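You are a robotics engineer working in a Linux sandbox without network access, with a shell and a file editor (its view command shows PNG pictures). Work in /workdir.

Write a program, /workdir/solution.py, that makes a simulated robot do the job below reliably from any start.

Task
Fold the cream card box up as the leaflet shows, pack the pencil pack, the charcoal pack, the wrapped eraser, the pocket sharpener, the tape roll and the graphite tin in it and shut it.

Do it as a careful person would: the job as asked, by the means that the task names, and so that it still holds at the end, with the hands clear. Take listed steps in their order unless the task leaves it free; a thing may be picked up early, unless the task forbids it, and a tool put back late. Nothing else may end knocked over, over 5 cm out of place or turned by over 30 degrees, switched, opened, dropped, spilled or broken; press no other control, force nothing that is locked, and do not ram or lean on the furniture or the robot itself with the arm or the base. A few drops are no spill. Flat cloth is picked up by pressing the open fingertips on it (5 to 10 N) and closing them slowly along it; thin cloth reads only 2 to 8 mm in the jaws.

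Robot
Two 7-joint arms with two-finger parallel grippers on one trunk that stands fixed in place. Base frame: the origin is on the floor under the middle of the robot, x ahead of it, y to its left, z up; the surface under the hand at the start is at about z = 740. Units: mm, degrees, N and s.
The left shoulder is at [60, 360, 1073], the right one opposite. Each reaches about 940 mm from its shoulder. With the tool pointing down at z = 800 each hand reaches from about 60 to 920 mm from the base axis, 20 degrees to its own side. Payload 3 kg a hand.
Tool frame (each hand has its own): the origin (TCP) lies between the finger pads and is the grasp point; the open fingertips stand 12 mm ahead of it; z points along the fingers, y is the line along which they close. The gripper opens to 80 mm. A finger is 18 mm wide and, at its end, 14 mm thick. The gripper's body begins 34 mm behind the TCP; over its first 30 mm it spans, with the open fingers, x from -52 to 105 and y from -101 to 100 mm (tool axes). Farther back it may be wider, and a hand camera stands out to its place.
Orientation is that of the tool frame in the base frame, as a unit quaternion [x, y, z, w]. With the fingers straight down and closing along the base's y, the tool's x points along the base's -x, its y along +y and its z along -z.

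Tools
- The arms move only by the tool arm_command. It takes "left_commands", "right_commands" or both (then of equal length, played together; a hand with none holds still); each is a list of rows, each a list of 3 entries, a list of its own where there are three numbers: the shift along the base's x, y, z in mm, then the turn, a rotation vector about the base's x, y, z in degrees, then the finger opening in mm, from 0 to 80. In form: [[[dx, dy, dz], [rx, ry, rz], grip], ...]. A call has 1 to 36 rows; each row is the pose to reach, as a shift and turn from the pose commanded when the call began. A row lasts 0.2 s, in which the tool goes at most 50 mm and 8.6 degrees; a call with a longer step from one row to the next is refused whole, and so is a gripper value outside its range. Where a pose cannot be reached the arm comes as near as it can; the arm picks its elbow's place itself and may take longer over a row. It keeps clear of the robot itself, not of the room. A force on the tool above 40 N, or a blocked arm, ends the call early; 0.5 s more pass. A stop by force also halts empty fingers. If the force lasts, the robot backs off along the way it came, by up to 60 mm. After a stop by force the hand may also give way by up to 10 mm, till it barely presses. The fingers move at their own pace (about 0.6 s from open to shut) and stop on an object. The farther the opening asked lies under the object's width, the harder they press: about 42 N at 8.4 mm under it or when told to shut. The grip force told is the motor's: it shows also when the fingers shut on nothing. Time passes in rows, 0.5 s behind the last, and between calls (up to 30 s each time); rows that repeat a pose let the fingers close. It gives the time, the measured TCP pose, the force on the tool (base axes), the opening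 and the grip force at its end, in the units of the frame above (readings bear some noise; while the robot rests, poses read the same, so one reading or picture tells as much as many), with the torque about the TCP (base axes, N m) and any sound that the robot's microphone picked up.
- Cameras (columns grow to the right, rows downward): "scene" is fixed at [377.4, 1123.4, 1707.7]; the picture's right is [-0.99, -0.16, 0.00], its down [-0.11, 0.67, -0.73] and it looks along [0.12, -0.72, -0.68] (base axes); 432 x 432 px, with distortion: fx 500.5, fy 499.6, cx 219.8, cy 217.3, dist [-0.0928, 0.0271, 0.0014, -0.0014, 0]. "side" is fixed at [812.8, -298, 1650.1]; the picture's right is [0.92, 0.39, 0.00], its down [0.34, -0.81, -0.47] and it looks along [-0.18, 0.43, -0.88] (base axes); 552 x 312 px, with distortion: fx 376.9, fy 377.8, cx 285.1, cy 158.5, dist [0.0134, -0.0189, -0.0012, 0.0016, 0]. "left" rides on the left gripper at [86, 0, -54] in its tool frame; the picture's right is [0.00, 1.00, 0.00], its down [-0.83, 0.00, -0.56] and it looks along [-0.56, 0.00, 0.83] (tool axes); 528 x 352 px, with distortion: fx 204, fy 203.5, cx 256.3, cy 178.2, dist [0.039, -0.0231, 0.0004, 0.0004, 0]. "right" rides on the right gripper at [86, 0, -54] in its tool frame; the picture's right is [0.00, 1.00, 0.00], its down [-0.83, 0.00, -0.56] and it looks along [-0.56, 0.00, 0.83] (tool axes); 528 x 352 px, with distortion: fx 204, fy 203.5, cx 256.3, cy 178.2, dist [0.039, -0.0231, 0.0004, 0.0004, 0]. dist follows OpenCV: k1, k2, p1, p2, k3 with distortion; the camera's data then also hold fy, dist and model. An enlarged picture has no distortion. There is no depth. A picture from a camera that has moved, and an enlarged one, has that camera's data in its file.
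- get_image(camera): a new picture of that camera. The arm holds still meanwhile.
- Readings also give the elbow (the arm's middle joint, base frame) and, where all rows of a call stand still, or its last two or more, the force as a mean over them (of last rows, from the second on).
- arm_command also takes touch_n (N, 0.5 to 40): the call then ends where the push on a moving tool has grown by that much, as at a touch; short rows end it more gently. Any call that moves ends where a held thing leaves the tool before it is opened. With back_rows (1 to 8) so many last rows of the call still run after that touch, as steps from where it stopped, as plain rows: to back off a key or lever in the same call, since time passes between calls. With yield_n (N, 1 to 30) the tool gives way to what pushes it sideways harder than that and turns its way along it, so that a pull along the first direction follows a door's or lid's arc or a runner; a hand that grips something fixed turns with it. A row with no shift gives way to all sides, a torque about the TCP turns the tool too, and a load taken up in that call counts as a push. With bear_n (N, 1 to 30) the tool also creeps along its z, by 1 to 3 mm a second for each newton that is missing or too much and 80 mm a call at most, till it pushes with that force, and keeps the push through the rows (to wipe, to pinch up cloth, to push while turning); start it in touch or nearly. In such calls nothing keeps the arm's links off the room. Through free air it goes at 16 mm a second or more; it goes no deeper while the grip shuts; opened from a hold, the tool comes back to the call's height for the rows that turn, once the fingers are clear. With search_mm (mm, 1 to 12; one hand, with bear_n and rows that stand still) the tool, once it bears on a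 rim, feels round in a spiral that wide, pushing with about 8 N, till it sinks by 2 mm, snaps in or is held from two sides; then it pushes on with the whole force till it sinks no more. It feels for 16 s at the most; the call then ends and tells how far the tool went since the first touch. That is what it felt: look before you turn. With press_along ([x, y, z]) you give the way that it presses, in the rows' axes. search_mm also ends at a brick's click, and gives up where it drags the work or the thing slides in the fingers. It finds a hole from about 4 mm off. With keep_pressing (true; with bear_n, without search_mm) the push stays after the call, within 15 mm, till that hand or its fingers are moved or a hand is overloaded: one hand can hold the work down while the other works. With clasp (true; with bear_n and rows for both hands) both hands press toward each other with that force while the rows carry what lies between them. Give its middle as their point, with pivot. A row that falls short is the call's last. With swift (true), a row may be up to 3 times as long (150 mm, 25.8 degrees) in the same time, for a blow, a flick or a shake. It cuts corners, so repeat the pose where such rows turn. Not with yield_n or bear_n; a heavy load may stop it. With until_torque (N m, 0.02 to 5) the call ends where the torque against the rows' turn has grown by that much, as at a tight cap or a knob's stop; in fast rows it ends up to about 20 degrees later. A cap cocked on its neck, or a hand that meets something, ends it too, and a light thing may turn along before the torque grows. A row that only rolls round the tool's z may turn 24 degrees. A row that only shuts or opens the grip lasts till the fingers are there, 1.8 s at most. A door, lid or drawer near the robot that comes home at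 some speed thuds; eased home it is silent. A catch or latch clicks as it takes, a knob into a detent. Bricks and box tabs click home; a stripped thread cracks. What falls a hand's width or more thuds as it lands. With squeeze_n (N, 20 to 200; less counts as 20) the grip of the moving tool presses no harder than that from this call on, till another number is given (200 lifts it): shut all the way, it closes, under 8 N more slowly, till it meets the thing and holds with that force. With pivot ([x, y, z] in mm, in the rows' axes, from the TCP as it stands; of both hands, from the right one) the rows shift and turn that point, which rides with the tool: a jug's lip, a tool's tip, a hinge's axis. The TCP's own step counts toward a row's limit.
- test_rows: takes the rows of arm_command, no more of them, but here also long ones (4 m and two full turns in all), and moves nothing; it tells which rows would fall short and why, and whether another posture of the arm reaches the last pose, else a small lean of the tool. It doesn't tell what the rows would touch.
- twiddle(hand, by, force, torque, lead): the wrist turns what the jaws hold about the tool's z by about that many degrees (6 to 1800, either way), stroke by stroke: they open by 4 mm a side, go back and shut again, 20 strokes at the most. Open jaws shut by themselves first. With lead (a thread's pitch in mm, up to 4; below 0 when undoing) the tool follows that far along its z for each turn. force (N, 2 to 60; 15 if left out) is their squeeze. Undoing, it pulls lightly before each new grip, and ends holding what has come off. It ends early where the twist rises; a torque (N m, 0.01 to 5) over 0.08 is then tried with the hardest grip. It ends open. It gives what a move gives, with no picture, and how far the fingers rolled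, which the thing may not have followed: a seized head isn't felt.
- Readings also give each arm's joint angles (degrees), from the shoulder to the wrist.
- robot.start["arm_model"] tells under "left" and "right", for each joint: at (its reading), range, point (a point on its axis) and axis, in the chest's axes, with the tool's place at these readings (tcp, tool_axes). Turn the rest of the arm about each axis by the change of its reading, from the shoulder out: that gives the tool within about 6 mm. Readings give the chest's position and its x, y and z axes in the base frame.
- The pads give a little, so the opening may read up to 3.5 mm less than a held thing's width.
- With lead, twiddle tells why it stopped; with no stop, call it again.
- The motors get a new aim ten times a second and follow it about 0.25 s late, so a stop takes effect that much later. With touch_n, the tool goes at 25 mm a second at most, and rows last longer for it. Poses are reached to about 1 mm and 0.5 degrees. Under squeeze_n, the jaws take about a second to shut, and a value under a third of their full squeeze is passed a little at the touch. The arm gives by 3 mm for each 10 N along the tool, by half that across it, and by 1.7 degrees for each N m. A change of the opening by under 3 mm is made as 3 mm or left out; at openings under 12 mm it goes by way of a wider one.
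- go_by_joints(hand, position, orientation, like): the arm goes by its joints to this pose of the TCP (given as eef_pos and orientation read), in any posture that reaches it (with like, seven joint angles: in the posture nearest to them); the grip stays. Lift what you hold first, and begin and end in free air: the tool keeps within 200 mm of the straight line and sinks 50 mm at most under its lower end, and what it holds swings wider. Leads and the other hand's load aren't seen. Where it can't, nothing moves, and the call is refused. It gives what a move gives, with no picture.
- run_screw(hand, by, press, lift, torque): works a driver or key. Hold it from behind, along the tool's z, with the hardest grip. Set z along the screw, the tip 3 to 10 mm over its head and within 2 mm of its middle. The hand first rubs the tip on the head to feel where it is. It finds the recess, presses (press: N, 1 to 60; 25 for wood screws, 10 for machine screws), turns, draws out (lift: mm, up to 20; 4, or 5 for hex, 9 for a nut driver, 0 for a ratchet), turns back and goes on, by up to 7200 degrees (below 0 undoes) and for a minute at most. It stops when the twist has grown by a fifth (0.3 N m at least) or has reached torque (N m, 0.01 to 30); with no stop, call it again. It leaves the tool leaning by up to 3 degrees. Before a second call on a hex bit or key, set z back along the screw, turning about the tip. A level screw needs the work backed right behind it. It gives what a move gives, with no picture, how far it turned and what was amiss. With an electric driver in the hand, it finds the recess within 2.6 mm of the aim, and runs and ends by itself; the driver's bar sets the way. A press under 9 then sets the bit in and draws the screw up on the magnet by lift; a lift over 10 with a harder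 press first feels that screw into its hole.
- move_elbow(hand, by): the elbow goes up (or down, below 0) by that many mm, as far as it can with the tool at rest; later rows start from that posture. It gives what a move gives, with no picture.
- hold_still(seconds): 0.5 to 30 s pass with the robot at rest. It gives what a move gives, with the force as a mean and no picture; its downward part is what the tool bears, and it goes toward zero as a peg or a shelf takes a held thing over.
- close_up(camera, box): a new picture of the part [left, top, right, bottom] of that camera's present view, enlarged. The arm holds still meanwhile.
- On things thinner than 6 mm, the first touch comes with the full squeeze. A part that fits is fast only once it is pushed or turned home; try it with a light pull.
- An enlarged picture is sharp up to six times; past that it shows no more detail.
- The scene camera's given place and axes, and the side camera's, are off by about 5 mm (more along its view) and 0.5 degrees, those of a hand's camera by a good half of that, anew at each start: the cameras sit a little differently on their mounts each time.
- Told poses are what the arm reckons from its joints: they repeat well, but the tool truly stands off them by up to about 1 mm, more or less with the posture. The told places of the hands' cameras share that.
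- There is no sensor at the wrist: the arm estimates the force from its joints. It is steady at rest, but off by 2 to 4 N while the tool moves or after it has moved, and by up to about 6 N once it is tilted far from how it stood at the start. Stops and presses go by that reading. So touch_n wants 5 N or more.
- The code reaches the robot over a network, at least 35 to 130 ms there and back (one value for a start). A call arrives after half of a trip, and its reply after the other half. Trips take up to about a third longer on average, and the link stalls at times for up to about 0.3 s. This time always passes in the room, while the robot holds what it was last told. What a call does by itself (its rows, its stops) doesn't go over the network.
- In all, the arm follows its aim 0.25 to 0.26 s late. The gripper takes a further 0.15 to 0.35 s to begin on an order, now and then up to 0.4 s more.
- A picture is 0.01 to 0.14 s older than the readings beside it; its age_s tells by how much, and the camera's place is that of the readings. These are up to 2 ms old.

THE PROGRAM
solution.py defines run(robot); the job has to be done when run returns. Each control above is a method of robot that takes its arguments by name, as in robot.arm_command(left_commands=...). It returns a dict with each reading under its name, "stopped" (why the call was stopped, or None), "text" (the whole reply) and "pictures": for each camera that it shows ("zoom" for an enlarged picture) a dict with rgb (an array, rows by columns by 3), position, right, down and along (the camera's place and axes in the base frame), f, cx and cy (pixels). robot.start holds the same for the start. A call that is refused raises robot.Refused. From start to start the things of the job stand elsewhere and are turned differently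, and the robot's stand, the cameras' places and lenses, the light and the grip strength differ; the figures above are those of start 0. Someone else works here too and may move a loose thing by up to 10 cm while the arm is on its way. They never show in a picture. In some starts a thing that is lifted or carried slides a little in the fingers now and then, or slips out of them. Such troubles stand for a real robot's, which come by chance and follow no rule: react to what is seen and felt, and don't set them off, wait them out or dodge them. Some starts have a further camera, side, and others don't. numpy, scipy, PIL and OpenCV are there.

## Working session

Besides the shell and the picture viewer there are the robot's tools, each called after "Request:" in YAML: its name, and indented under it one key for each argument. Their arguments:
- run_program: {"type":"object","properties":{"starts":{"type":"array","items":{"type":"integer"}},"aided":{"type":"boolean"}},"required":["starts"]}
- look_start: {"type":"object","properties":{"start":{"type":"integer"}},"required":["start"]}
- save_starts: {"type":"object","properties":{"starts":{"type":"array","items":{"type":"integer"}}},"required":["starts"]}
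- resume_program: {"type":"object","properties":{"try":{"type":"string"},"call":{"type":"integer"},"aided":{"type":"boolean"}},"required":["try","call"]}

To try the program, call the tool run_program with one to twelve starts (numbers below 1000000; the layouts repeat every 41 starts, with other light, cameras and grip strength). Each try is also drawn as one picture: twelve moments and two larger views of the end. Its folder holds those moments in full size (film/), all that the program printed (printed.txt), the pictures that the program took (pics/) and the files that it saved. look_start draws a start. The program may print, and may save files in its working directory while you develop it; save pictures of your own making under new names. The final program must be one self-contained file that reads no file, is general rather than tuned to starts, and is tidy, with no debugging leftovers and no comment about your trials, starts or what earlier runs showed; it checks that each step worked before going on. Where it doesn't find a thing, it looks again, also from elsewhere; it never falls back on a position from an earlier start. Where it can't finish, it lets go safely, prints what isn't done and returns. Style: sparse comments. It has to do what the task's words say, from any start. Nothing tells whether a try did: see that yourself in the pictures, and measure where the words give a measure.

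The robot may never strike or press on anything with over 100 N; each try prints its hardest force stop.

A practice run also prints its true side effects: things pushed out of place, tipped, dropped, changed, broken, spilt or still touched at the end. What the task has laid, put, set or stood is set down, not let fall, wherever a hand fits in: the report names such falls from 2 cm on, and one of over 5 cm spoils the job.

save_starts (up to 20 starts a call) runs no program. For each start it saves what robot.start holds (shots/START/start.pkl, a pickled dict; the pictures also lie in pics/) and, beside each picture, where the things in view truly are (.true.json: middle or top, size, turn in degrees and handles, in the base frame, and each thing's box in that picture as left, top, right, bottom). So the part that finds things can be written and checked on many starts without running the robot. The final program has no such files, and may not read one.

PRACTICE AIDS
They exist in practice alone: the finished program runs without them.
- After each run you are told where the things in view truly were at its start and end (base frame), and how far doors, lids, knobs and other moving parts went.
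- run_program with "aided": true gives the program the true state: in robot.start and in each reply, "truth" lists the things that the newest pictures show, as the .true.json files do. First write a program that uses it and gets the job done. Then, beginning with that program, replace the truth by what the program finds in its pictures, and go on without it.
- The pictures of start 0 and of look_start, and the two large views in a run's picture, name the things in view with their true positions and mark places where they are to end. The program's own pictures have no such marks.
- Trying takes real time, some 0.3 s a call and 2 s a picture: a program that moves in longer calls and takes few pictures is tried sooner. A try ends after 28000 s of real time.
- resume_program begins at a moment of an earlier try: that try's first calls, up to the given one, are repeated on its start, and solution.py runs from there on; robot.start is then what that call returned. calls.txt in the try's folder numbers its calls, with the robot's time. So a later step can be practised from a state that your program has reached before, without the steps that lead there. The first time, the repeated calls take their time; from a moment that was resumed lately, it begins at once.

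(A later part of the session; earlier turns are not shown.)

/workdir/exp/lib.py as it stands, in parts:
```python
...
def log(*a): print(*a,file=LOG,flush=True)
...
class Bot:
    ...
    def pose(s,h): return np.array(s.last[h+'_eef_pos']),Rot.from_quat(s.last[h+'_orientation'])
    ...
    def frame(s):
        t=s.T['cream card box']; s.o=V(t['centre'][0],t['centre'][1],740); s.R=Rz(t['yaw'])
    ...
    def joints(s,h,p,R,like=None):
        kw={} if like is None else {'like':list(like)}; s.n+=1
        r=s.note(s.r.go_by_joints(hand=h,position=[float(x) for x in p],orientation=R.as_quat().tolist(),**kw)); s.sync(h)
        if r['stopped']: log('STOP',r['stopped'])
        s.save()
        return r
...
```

```bash
mkdir -p /workdir/prog; cd /workdir; cat > prog/a_geo.py <<'E'
"""Fold the card box as its leaflet shows, pack the six goods and shut it.

Box frame: origin on the table under the middle of the base, +y toward the lid,
+x toward the box's right side. A hand pose is (fingertip point, rotation, opening).
"""
import itertools

import cv2
import numpy as np
from scipy.spatial.transform import Rotation

HANDS = ('left', 'right')
OTHER = {'left': 'right', 'right': 'left'}
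SIDE = {-1: 'left', 1: 'right'}
END = {-1: 'front', 1: 'back'}
TIP = np.array([0.0, 0.0, 12.0])
CARD = 2.6
MID = CARD / 2


class Trouble(Exception):
    """A step did not go as planned."""


def vec(*values):
    return np.array(values, float)


def sin(a):
    return np.sin(np.radians(a))


def cos(a):
    return np.cos(np.radians(a))


def wrap(a, period=360):
    return (a + period / 2) % period - period / 2


def norm(v):
    return np.linalg.norm(v, axis=-1)


def turn(rotvec):
    return cv2.Rodrigues(np.radians(np.asarray(rotvec, float)))[0]


def rotvec(matrix):
    return Rotation.from_matrix(matrix).as_rotvec(degrees=True)


def rx(a):
    return turn((a, 0, 0))


def ry(a):
    return turn((0, a, 0))


def rz(a):
    return turn((0, 0, a))


def tool(yaw, lean=0):
    """Fingers down, camera toward yaw; lean moves the wrist to the camera's side."""
    return rz(yaw) @ ry(lean) @ rx(180)


def shifted(pose, x=0, y=0, z=0):
    return (pose[0] + vec(x, y, z), *pose[1:])


def opened(pose, opening):
    return (pose[0], pose[1], opening)


def flipped(path):
    return [(p, r @ rz(180), g) for p, r, g in path]


def either_way(path):
    return [path, flipped(path)]


def corners(xs, ys, zs):
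    return np.array(list(itertools.product(xs, ys, zs)), float)


# ---------------------------------------------------------------- the box

class Panel:
    def __init__(self, parent, pivot, axis, outline):
        self.parent, self.pivot, self.axis = parent, vec(*pivot, MID), vec(*axis, 0)
        self.outline = np.array(outline, float)
        run = np.roll(self.outline, -1, 0) - self.outline
        self.normals = np.c_[run[:, 1], -run[:, 0]] / norm(run)[:, None]
        self.normals *= np.sign(self.normals[0] @ (self.outline[0] - self.outline.mean(0)))
        self.offsets = (self.normals * self.outline).sum(1)
        self.rim = np.array([(*(p + d * u), *n) for p, d, n in zip(self.outline, run, self.normals)
                             for k in [max(1, round(norm(d) / 5))] for u in (np.arange(k) + .5) / k])

    def holds(self, xy):
        return (xy @ self.normals.T - self.offsets).max(-1) < 0


def make_panels():
    def whole(half):
        return half + [(-x, y) for x, y in half[::-1]]

    panels = {
        'base': Panel(None, (0, 0), (1, 0), whole([(101.5, -76.5), (101.5, 76.5)])),
        'front wall': Panel('base', (0, -76.5), (-1, 0), whole([(102.5, -76.5), (102.5, -123.6)])),
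        'wall top': Panel('front wall', (0, -123.6), (-1, 0), whole([(98.5, -123.6), (98.5, -130.3)])),
        'inner wall': Panel('wall top', (0, -130.3), (-1, 0), whole([(98.5, -130.3), (96, -175.2)])),
        'back wall': Panel('base', (0, 76.5), (1, 0), whole([(102, 76.5), (102, 123.6)])),
        'lid': Panel('back wall', (0, 123.6), (1, 0), whole([(97.5, 123.6), (97.5, 266.8)])),
        'flap': Panel('lid', (0, 266.8), (1, 0), whole([(92, 266.8), (81, 305.5)])),
    }
    for m, name in SIDE.items():
        for part, parent, (x, y), axis, outline in (
                ('side', 'base', (101.5, 0), (0, -m),
                 [(101.5, -73.2), (148.5, -73.2), (148.5, 73.2), (101.5, 73.2)]),
                ('front ear', f'{name} side', (125, -73.2), (-1, 0),
                 [(104.5, -73.2), (147, -73.2), (147, -112), (138, -132), (104.5, -132)]),
                ('back ear', f'{name} side', (125, 73.2), (1, 0),
                 [(104.5, 73.2), (147, 73.2), (147, 108), (137, 127), (104.5, 127)]),
                ('wing', 'lid', (96.8, 195), (0, -m),
                 [(96.8, 130), (104, 131.5), (113, 136), (122, 146), (136, 172), (136, 245), (96.8, 260)])):
            panels[f'{name} {part}'] = Panel(parent, (m * x, y), axis, [(m * u, v) for u, v in outline])
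    return panels


PANELS = make_panels()
NAMES = list(PANELS)
RIM = np.vstack([p.rim for p in PANELS.values()])
RIM_PANEL = np.concatenate([[i] * len(p.rim) for i, p in enumerate(PANELS.values())])


def hinged(folds):
    """Rotation and shift of each panel in the box frame, for fold angles by name."""
    frames = {'base': (np.eye(3), np.zeros(3))}
    for name in NAMES[1:]:
        panel = PANELS[name]
        r, t = frames[panel.parent]
        if folds.get(name):
            fold = turn(panel.axis * folds[name])
            r, t = r @ fold, r @ (panel.pivot - fold @ panel.pivot) + t
        frames[name] = r, t
    return frames


def on_panel(folds, name, point, rotation, opening):
    """A hand pose given in a panel's flat coordinates, carried along by the folds."""
    r, t = hinged(folds)[name]
    return r @ point + t, r @ rotation, opening


class Box:
    def __init__(self, place, table, folds=()):
        self.place, self.table, self.folds = vec(*place), table, dict(folds)
        self.origin, self.axes = vec(*place[:2], table), rz(place[2])

    def at(self, place):
        return Box(place, self.table, self.folds)

    def folded(self, folds):
        return Box(self.place, self.table, {**self.folds, **folds})

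    def world(self, points):
        return np.asarray(points, float) @ self.axes.T + self.origin

    def local(self, points):
        return (np.asarray(points, float) - self.origin) @ self.axes

    def tcp(self, pose):
        r = self.axes @ pose[1]
        return self.world(pose[0]) - r @ TIP, r

    def frames(self):
        frames = hinged(self.folds).values()
        return self.axes @ np.array([r for r, _ in frames]), self.world([t for _, t in frames])

    def rim(self):
        """Points along the edges of all panels, in the box frame."""
        r, t = Box((0, 0, 0), 0, self.folds).frames()
        return np.einsum('nij,nj->ni', r[RIM_PANEL, :, :2], RIM[:, :2]) + t[RIM_PANEL]


E
cat > prog/b_see.py <<'E'
# ---------------------------------------------------------------- seeing

def finger_points(side, opening):
    inner = side * opening / 2
    return np.vstack([corners((-9, 9), (inner, inner + side * 14.3), (0, -19)),
                      corners((-10.5, 10.5), (inner + side, inner + side * 25.5), (-35, -46))])


class View:
    """One picture of a hand camera; trim corrects the camera's told place and axes."""

    def __init__(self, picture, hand, tip, rotation, opening, trim):
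        self.hand = hand
        self.rgb = cv2.GaussianBlur(np.asarray(picture['rgb'], np.float32), (0, 0), .7) + 5
        self.warmth = np.log(self.rgb[..., 0] / self.rgb[..., 2])
        self.told = vec(*picture['position']), np.array([picture[k] for k in ('right', 'down', 'along')])
        self.focal = vec(picture['f'], picture.get('fy', picture['f']))
        self.centre = vec(picture['cx'], picture['cy'])
        self.dist = list(picture.get('dist', [0] * 5))
        self.set_trim(trim)
        hidden = np.zeros(self.warmth.shape, np.uint8)
        for side in (-1, 1):
            self.paint(hidden, finger_points(side, opening) @ rotation.T + tip)
        hidden[[0, -1]] = hidden[:, [0, -1]] = hidden[-22:] = 1
        self.free = 1 - cv2.dilate(hidden, np.ones((9, 9), np.uint8))

    def set_trim(self, trim):
        self.origin = self.told[0] + trim[:3] @ self.told[1]
        self.axes = turn(trim[3:]) @ self.told[1]

    def project(self, points):
        q = (points - self.origin) @ self.axes.T
        depth = np.maximum(q[..., 2], 1)
        x, y = q[..., 0] / depth, q[..., 1] / depth
        k1, k2, p1, p2, k3 = self.dist
        r = np.minimum(x * x + y * y, 2.6)
        k = 1 + r * (k1 + r * (k2 + r * k3))
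        lens = np.stack([x * k + 2 * p1 * x * y + p2 * (r + 2 * x * x),
                         y * k + 2 * p2 * x * y + p1 * (r + 2 * y * y)], -1)
        return np.clip(lens * self.focal + self.centre, -3000, 3000)

    def paint(self, mask, points):
        hull = cv2.convexHull(np.round(self.project(points) * 16).astype(np.int32))
        return cv2.fillConvexPoly(mask, hull, 1, shift=4)

    def sees(self, uv):
        return sample(self.free, uv, cv2.INTER_NEAREST) > 0


def sample(image, uv, method=cv2.INTER_LINEAR):
    grid = uv.astype(np.float32).reshape(-1, uv.shape[-2] if uv.ndim > 2 else 1, 2)
    return cv2.remap(image, grid, None, method).reshape(uv.shape[:-1] + image.shape[2:])


class Edges:
    """Rim points where a pale face of the box borders on the warmer table or on a cut edge."""

    def __init__(self, box, view, anywhere=False):
        r, t = box.frames()
        eye = np.einsum('kji,kj->ki', r, view.origin - t)
        self.panel = RIM_PANEL
        self.flat = np.c_[RIM[:, :2], np.where(eye[RIM_PANEL, 2] > MID, CARD, 0)]
        points = self.points(box)
        outward = np.einsum('nij,nj->ni', r[RIM_PANEL, :, :2], RIM[:, 2:])
        uv = view.project(points)
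        run = view.project(points + np.cross(r[RIM_PANEL, :, 2], outward)) - uv
        normal = run[:, ::-1] * (1, -1) / (norm(run)[:, None] + 1e-9)
        normal *= np.sign(((view.project(points + outward) - uv) * normal).sum(1))[:, None]
        ray = points - view.origin
        pixel = norm(ray) / view.focal[0]
        step = normal @ view.axes[:2] * pixel[:, None]

        def gap_to_card(rays):
            gaps = np.full(len(rays), np.inf)
            for k, panel in enumerate(PANELS.values()):
                d = rays @ r[k]
                s = (MID - eye[k, 2]) / np.where(d[:, 2] == 0, 1e-9, d[:, 2])
                hit = panel.holds(eye[k, :2] + s[:, None] * d[:, :2]) & (s > 0) & (RIM_PANEL != k)
                gaps[hit] = np.minimum(gaps, (s - 1) * norm(rays))[hit]
            return gaps

        behind = gap_to_card(ray + 3 * step)
        cut_shows = -(outward * ray).sum(1) / norm(ray) * CARD > .7 * pixel
        keep = (gap_to_card(ray - step) > -3) & (norm(run) * pixel > .35)
        keep &= np.isinf(behind) | (cut_shows & (behind > 12) & (gap_to_card(ray + .5 * step) > 12))
        if not anywhere:
            keep &= view.sees(uv)
        self.view, self.panel, self.flat = view, RIM_PANEL[keep], self.flat[keep]
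        self.uv, self.normal, self.outward = uv[keep], normal[keep], outward[keep]

    def points(self, box):
        r, t = box.frames()
        return np.einsum('nij,nj->ni', r[self.panel], self.flat) + t[self.panel]

    def search(self, reach):
        """Offset in pixels and strength of the best rise in warmth near each point."""
        if not len(self.uv):
            return np.zeros(0), np.zeros(0)
        s = np.arange(-reach - 1.5, reach + 1.6, .5)
        line = self.uv[:, None] + s[:, None] * self.normal[:, None]
        aside = self.normal[:, None, ::-1] * (1.5, -1.5)
        profile = sum(sample(self.view.warmth, line + k * aside) for k in (-1, 0, 1)) / 3
        seen = self.view.sees(line)
        rise, s = (profile[:, 4:] - profile[:, :-4]) * (seen[:, 4:] & seen[:, :-4]), s[2:-2]
        best = 1 + np.argmax((np.tanh(rise / .25) * (1 - .4 * (s / reach) ** 2))[:, 1:-1], 1)
        a, b, c = (rise[np.arange(len(best)), best + k] for k in (-1, 0, 1))
        peak = (b >= a) & (b >= c)
        return s[best] + .25 * (c - a) / np.maximum(2 * b - a - c, 1e-6) * peak, b * peak


def support(box, views, names=NAMES):
    """How many edge points of these panels the pictures bear out, and how many are in view."""
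    found = total = 0
    for view in views:
        edges = Edges(box, view)
        offset, strength = edges.search(2)
        mine = np.isin(edges.panel, [NAMES.index(n) for n in names])
        found += (np.clip(strength / .04 - .5, 0, 1) * np.clip(2 - abs(offset), 0, 1))[mine].sum()
        total += mine.sum()
    return found, total


def refine(box, views, loose=None, trims=None, reaches=(7, 4, 2.5, 2, 2)):
    """Fit the box's place, the loose folds {name: spread} and the camera trims to the edges."""
    loose, trims = loose or {}, trims or {}
    start = np.r_[box.place, [box.folds.get(n, 0) for n in loose], np.zeros(6 * len(trims))]
    spread = np.r_[20, 20, 5, list(loose.values()), [2, 2, 3, .25, .25, .25] * len(trims)]
    first = 3 + len(loose)

    def state(x):
        for i, hand in enumerate(trims):
            trims[hand] = x[first + 6 * i:first + 6 * i + 6]
        for view in views:
            if view.hand in trims:
                view.set_trim(trims[view.hand])
        return box.at(x[:3]).folded(dict(zip(loose, x[3:first])))

    def across(sets, x):
        now = state(x)
        return np.concatenate([((e.view.project(e.points(now)) - e.uv) * e.normal).sum(1) for e in sets])

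    x = np.r_[start[:first], *trims.values()]
    for reach in reaches:
        now = state(x)
        sets = [Edges(now, view) for view in views]
        offset, strength = np.hstack([e.search(reach) for e in sets])
        slope = np.stack([across(sets, x + .05 * d) / .05 for d in np.eye(len(x))], 1)
        change = np.zeros(len(x))
        for scale in (reach, reach / 2, reach / 4):
            weight = np.clip(strength / .08 - .3, 0, 1) / (1 + ((offset - slope @ change) / scale) ** 2) ** 2
            change = np.linalg.solve(slope.T * weight @ slope + np.diag(spread ** -2.),
                                     slope.T * weight @ offset + (start - x) / spread ** 2)
        x = x + change
    return state(x)


def scan(box, views, name, angles):
    """The fold angle, out of these, at which the pictures bear the box out best."""
    def merit(angle):
        found, total = support(box.folded({name: angle}), views)
        return found - .35 * total
    return box.folded({name: max(angles, key=merit)})


def search_box(box, views, reach, turns, loose=None):
    """Look for the box within reach of its supposed place and at these further turns."""
    steps = np.arange(-reach, reach + 1, 12.)
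    shifts = corners(steps, steps, [0])
    score = np.zeros((len(turns), len(shifts)))
    for view in views:
        edges = Edges(box, view, anywhere=True)
        every = len(edges.uv) // 70 + 1
        points, outward = edges.points(box)[::every] - box.origin, edges.outward[::every]
        warmth = cv2.GaussianBlur(view.warmth, (0, 0), 1.5)
        warmth[view.free == 0] = -9
        warmth[warmth == 0] = 1e-6
        for i, a in enumerate(turns):
            pale, warm = (sample(warmth, view.project((points + k * outward) @ rz(a).T + box.origin + shifts[:, None]),
                                 cv2.INTER_NEAREST) for k in (-9, 9))
            seen = (np.minimum(pale, warm) > -5) & (pale * warm != 0)
            score[i] += (np.clip(warm - pale, -.2, .2) * seen).sum(1)
    fits = []
    for _ in range(4):
        i, j = np.unravel_index(score.argmax(), score.shape)
        fits.append(refine(box.at(box.place + vec(*shifts[j, :2], turns[i])), views, loose, reaches=(10, 7, 4, 2.5, 2, 2)))
        score[np.ix_(abs(wrap(turns - turns[i])) < 10, norm(shifts - shifts[j]) < 30)] = -np.inf
    return max(fits, key=lambda fit: np.dot(support(fit, views), (1, -.35)))


E
cat > t_.py <<'E'
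import pickle,json,time,sys
for f in ('a_geo','b_see'): exec(open(f'prog/{f}.py').read())
np.set_printoptions(precision=1,suppress=True,linewidth=200)
def mkview(st,h,pic=None):
    R=Rotation.from_quat(st[h+'_orientation']).as_matrix()
    return View(pic or st['pictures'][h],h,vec(*st[h+'_eef_pos'])+R@TIP,R,st[h+'_grip_width'],np.zeros(6))
def draw(box,v,k=2):
    im=cv2.resize((v.rgb-5).clip(0,255).astype(np.uint8)[...,::-1],None,fx=k,fy=k,interpolation=cv2.INTER_CUBIC)
    im[cv2.resize(v.free,None,fx=k,fy=k)==0]//=2
    e=Edges(box,v); o,s=e.search(2)
    for uv,a,b in zip(e.uv,o,s): cv2.circle(im,tuple((((uv+.5)*k-.5)*16).astype(int)),20,(0,160,0) if abs(a)<1.2 and b>.05 else (0,0,255),-1,cv2.LINE_AA,4)
    return im
if __name__=='__main__':
  ims=[]
  for s in range(40):
    st=pickle.load(open(f'shots/{s}/start.pkl','rb')); T=json.load(open(f'shots/{s}/pics/000_scene.true.json'))['things'][0]
    V=[mkview(st,h) for h in HANDS]; t=time.time()
    b=search_box(Box((550,120,0),740),V,264,np.arange(-180,180,5.))
    tr={h:np.zeros(6) for h in HANDS}; s0=support(b,V)
    b2=refine(b,V,trims=tr)
    print(s,T['name'][:5],b.place,(b.place-vec(*T['centre'][:2],T['yaw'])),np.round(s0),np.round(support(b2,V)),round(time.time()-t,1))
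    if s in (0,5,17,37): ims.append(draw(b2,V[0],1.8))
  cv2.imwrite('/tmp/m.png',np.vstack([np.hstack(ims[:2]),np.hstack(ims[2:])]))
E
python3 t_.py
```

```text
0 cream [586.9 239.9  46.2] [-2.1 -3.1  0.2] [233. 354.] [263. 352.] 4.0
1 cream [602.1 261.4  32. ] [-1.9 -1.6 -0. ] [119. 227.] [149. 227.] 4.3
2 cream [541.9 156.2 -93.3] [ 1.9 -2.8  0.7] [229. 372.] [296. 369.] 4.1
3 cream [579.  241.4 -53.4] [-1.   1.4  0.6] [223. 394.] [334. 393.] 4.6
4 cream [462.2  92.2 -83.4] [-3.8 -0.8  0.6] [144. 309.] [255. 313.] 4.5
5 cream [482.8  80.3 -68.2] [-2.2  1.3 -0.2] [160. 429.] [345. 429.] 4.0
6 cream [ 523.   214.6 -111.2] [-4.   0.6 -0.2] [227. 392.] [307. 393.] 3.9
7 cream [575.3 199.4 -91.5] [ 3.3 -0.6 -0.5] [179. 426.] [314. 425.] 4.1
8 cream [ 535.1  146.3 -112.9] [-2.9 -5.7  0.1] [173. 341.] [273. 344.] 4.2
9 cream [473.2 154.  -81.6] [ 1.2 -4.  -0.6] [126. 412.] [323. 410.] 3.9
10 cream [424.6 220.1  16.3] [1.6 0.1 0.3] [ 91. 127.] [ 97. 127.] 4.1
11 cream [647.4 200.4 -13.5] [-0.6 -2.6 -0.5] [208. 417.] [306. 416.] 3.9
12 cream [ 419.7  198.  -109.5] [ 1.7 -4.   0.5] [137. 367.] [294. 362.] 4.1
13 cream [549.2 149.1 -81.5] [-1.8 -2.9 -0.5] [210. 484.] [382. 483.] 3.8
14 cream [429.5 120.2  17.8] [ 0.5 -0.8 -0.2] [145. 244.] [182. 240.] 3.7
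15 cream [532.4 201.9 -27. ] [-3.6 -1.1  0. ] [214. 366.] [299. 367.] 3.7
16 cream [ 644.7  290.7 -162.8] [-4.3 -4.3  0.2] [215. 513.] [410. 521.] 3.7
17 cream [578.  217.7 -42.8] [ 0.  -3.3  0.2] [175. 344.] [275. 334.] 3.4
18 cream [532.3 234.2 -97.9] [-3.7  0.2  0.1] [294. 425.] [343. 427.] 3.4
19 cream [445.2 123.6 -30.6] [1.2 1.6 0.4] [145. 205.] [165. 207.] 3.6
20 cream [600.2 136.2  -3. ] [-0.8 -0.8  0. ] [185. 387.] [288. 391.] 3.5
21 cream [566.7  85.3 -85. ] [-1.3 -2.7  0. ] [322. 485.] [337. 483.] 3.8
22 cream [632.1  44.4  -0.6] [-3.9 -3.6 -0.6] [233. 540.] [411. 544.] 4.0
23 cream [589.8 189.    0.1] [-2.2 -0.   0.1] [108. 324.] [243. 326.] 4.2
24 cream [649.  246.6  -4.1] [-1.   2.6 -0.1] [251. 421.] [303. 421.] 4.3
25 cream [605.6 112.4  44.8] [ 0.6 -2.6 -0.2] [165. 342.] [259. 341.] 4.4
26 cream [472.9 152.7 -89.7] [-2.1 -1.3  0.3] [159. 331.] [261. 332.] 4.2
27 cream [632.4 127.9  22.2] [-2.6 -2.1  0.2] [149. 330.] [246. 323.] 4.2
28 cream [548.8  33.5 -94.2] [-7.2 -4.5 -0.2] [152. 484.] [366. 484.] 4.4
29 cream [545.9 138.1 -90.1] [ 1.9 -0.9 -0.1] [173. 447.] [359. 448.] 4.5
30 cream [ 478.2   34.6 -110.9] [ 2.2 -0.4  0.1] [226. 431.] [349. 432.] 4.6
31 cream [589.7  99.4 -80.1] [ 2.7 -2.6 -0.1] [166. 347.] [268. 345.] 4.2
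32 cream [ 499.4  239.5 -116.4] [-1.6  0.5  0.6] [161. 387.] [282. 392.] 4.3
33 cream [553.9 274.2  -0.7] [-0.1 -0.8  0.3] [147. 320.] [240. 319.] 4.4
34 cream [481.2 -43.   16.1] [2.2 1.  0.1] [177. 398.] [278. 394.] 4.4
35 cream [ 549.5  206.4 -102.2] [ 3.5 -0.6 -0.2] [202. 456.] [347. 459.] 4.5
36 cream [ 512.8  144.6 -101.5] [ 0.8 -4.4  0.5] [216. 404.] [305. 402.] 4.6
37 cream [510.9 275.8 -73.8] [-2.1 -1.2  0.2] [185. 361.] [300. 357.] 4.4
38 cream [ 512.9  250.9 -142.1] [-1.1  0.9 -0.1] [174. 379.] [288. 383.] 4.6
39 cream [479.1  93.6 -59.7] [ 0.1 -1.4  0.3] [262. 486.] [354. 484.] 4.4
```

View /tmp/m.png

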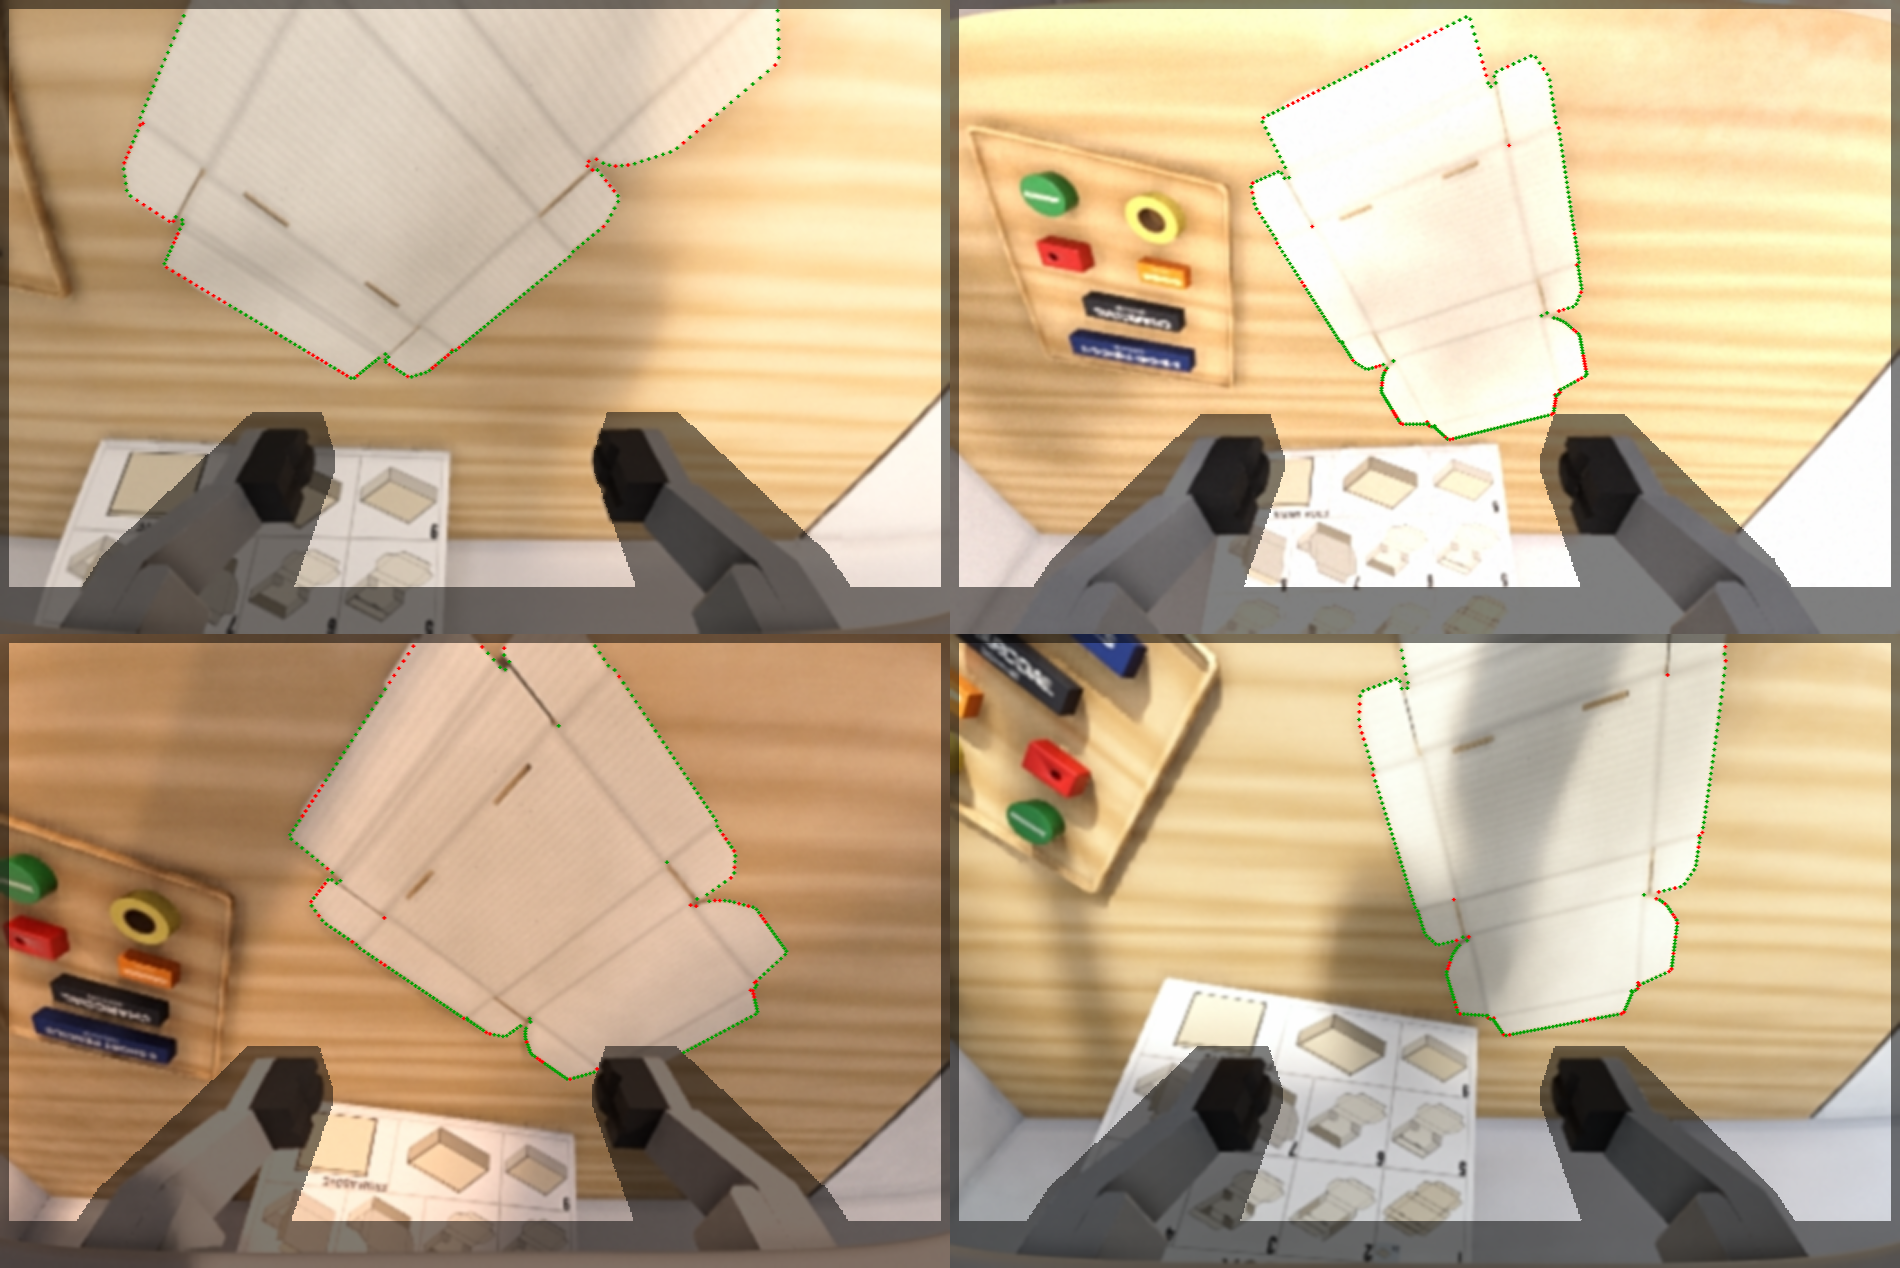

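```bash
cd /workdir; cp t_.py vt.py; cat > t_.py <<'E'
from vt import *
k=3
X,Y=np.meshgrid(np.arange(-165,165,1/k),np.arange(320,-195,-1/k))
acc=np.zeros(X.shape); accb=acc.copy(); cnt=acc.copy(); TR=[]; E=[]
for s in range(40):
    st=pickle.load(open(f'shots/{s}/start.pkl','rb')); T=json.load(open(f'shots/{s}/pics/000_scene.true.json'))['things'][0]
    for h in HANDS:
        v=mkview(st,h); b=Box((*T['centre'][:2],T['yaw']),740); tr={h:np.zeros(6)}
        b2=refine(b,[v],trims=tr,reaches=(8,6,4,2.5,2,2)); f,n=support(b2,[v])
        if n<190 or f/n<.6: continue
        TR.append(np.r_[tr[h],b2.place-b.place])
        P=b2.world(np.stack([X,Y,X*0+CARD],-1)); uv=v.project(P); w=v.sees(uv)*(300/norm(P-v.origin))**4
        acc+=w*sample(v.warmth,uv); accb+=w*sample(np.log(v.rgb[...,2]),uv); cnt+=w
TR=np.array(TR); np.set_printoptions(precision=2); print(len(TR),TR.mean(0),TR.std(0))
m=acc/np.maximum(cnt,1e-6); mb=accb/np.maximum(cnt,1e-6); np.savez('/tmp/mean.npz',m=m,mb=mb)
m2=(m+m[:,::-1][:,np.r_[-1,0:m.shape[1]-1]])/2
im=cv2.cvtColor(np.clip((m2-.1)*500,0,255).astype(np.uint8),cv2.COLOR_GRAY2BGR)
for p in PANELS.values(): cv2.polylines(im,[np.round(np.c_[(p.outline[:,0]+165)*k,(320-p.outline[:,1])*k]*16).astype(np.int32)],True,(0,0,255),1,cv2.LINE_AA,4)
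im=im[:,165*k:]
cv2.imwrite('/tmp/m.png',cv2.resize(np.hstack([im[:690],im[-690:]]),None,fx=1.8,fy=1.8,interpolation=cv2.INTER_CUBIC))
# ridge of gradient
from scipy.ndimage import map_coordinates
def edge(p,n):
    s=np.arange(-7,7,.1); P=vec(*p)+s[:,None]*vec(*n)/norm(vec(*n)); g=np.gradient(cv2.GaussianBlur(map_coordinates(m2,[(320-P[:,1])*k,(P[:,0]+165)*k],order=1)[None],(0,0),6)[0]); return P[g.argmax()].round(1)
for p,n in [((148,y),(1,0)) for y in (-115,-110,-100,-80,-70,0,70,80,100,105,110)]+[((x,-132),(0,-1)) for x in (110,120,130,135)]+[((143,-122),(1,-.5)),((140,-128),(1,-.5))]+[((x,127),(0,1)) for x in (120,130,135)]+[((142,118),(1,.5)),((139,123),(1,.5))]+[((x,-176),(0,-1)) for x in (0,20,30,35,38,41,44,50,60,68,71,74,77,85,92)]+[((97,y),(1,0)) for y in (-170,-160,-150,-140)]+[((136,y),(1,0)) for y in (165,170,175,180,190,200,220,235,240)]+[((x,260-(x-97)*15/39),(0,1)) for x in (102,110,120,130,133)]+[((129,159),(1,-.5)),((125,151),(1,-.6)),((120,143),(1,-1)),((115,138),(1,-1)),((110,134),(.5,-1))]+[((x,305),(0,1)) for x in (0,40,70,76)]+[((92-(y-267)*11/39,y),(1,0)) for y in (272,280,290,300)]: print(edge(p,n),end=' ')
E
python3 t_.py
```

```text
38 [ 0.02 -0.15  0.52 -0.   -0.03 -0.02 -0.76 -1.73 -0.04] [0.02 0.81 2.68 0.11 0.08 0.06 2.05 2.19 0.37]
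[ 145.4 -115. ] [ 146.6 -110. ] [ 146.6 -100. ] [146.7 -80. ] [148.4 -70. ] [148.5   0. ] [148.6  70. ] [146.7  80. ] [146.9 100. ] [146.8 105. ] [145.6 110. ] [ 110. -133.] [ 120.  -132.7] [ 130.  -132.8] [ 135.  -132.4] [ 142.1 -121.6] [ 139.1 -127.6] [120.  128.1] [130. 128.] [135.  127.9] [141.7 117.9] [139. 123.] [   0. -175.] [  20.  -175.1] [  30.  -175.2] [  35.  -175.4] [  38.  -175.7] [  41.  -177.8] [  44. -178.] [  50.  -177.9] [  60. -178.] [  68.  -178.1] [  71.  -177.8] [  74.  -175.5] [  77.  -175.2] [  85.  -175.2] [  92.  -175.1] [  96.3 -170. ] [  96.9 -160. ] [  97.6 -150. ] [  98.3 -140. ] [132.5 165. ] [135.1 170. ] [136.2 175. ] [136.2 180. ] [136.3 190. ] [136.3 200. ] [136.2 220. ] [136.1 235. ] [136.1 240. ] [102.  258.3] [110.  255.2] [120.  250.9] [130.  247.2] [133.  246.2] [129.4 158.8] [124.7 151.2] [119.5 143.5] [114.7 138.3] [109.9 134.3] [  0.  305.3] [ 40. 306.] [ 70.  305.4] [ 76.  305.5] [ 91. 272.] [ 88.4 280. ] [ 85.6 290. ] [ 82.6 300. ] 
```

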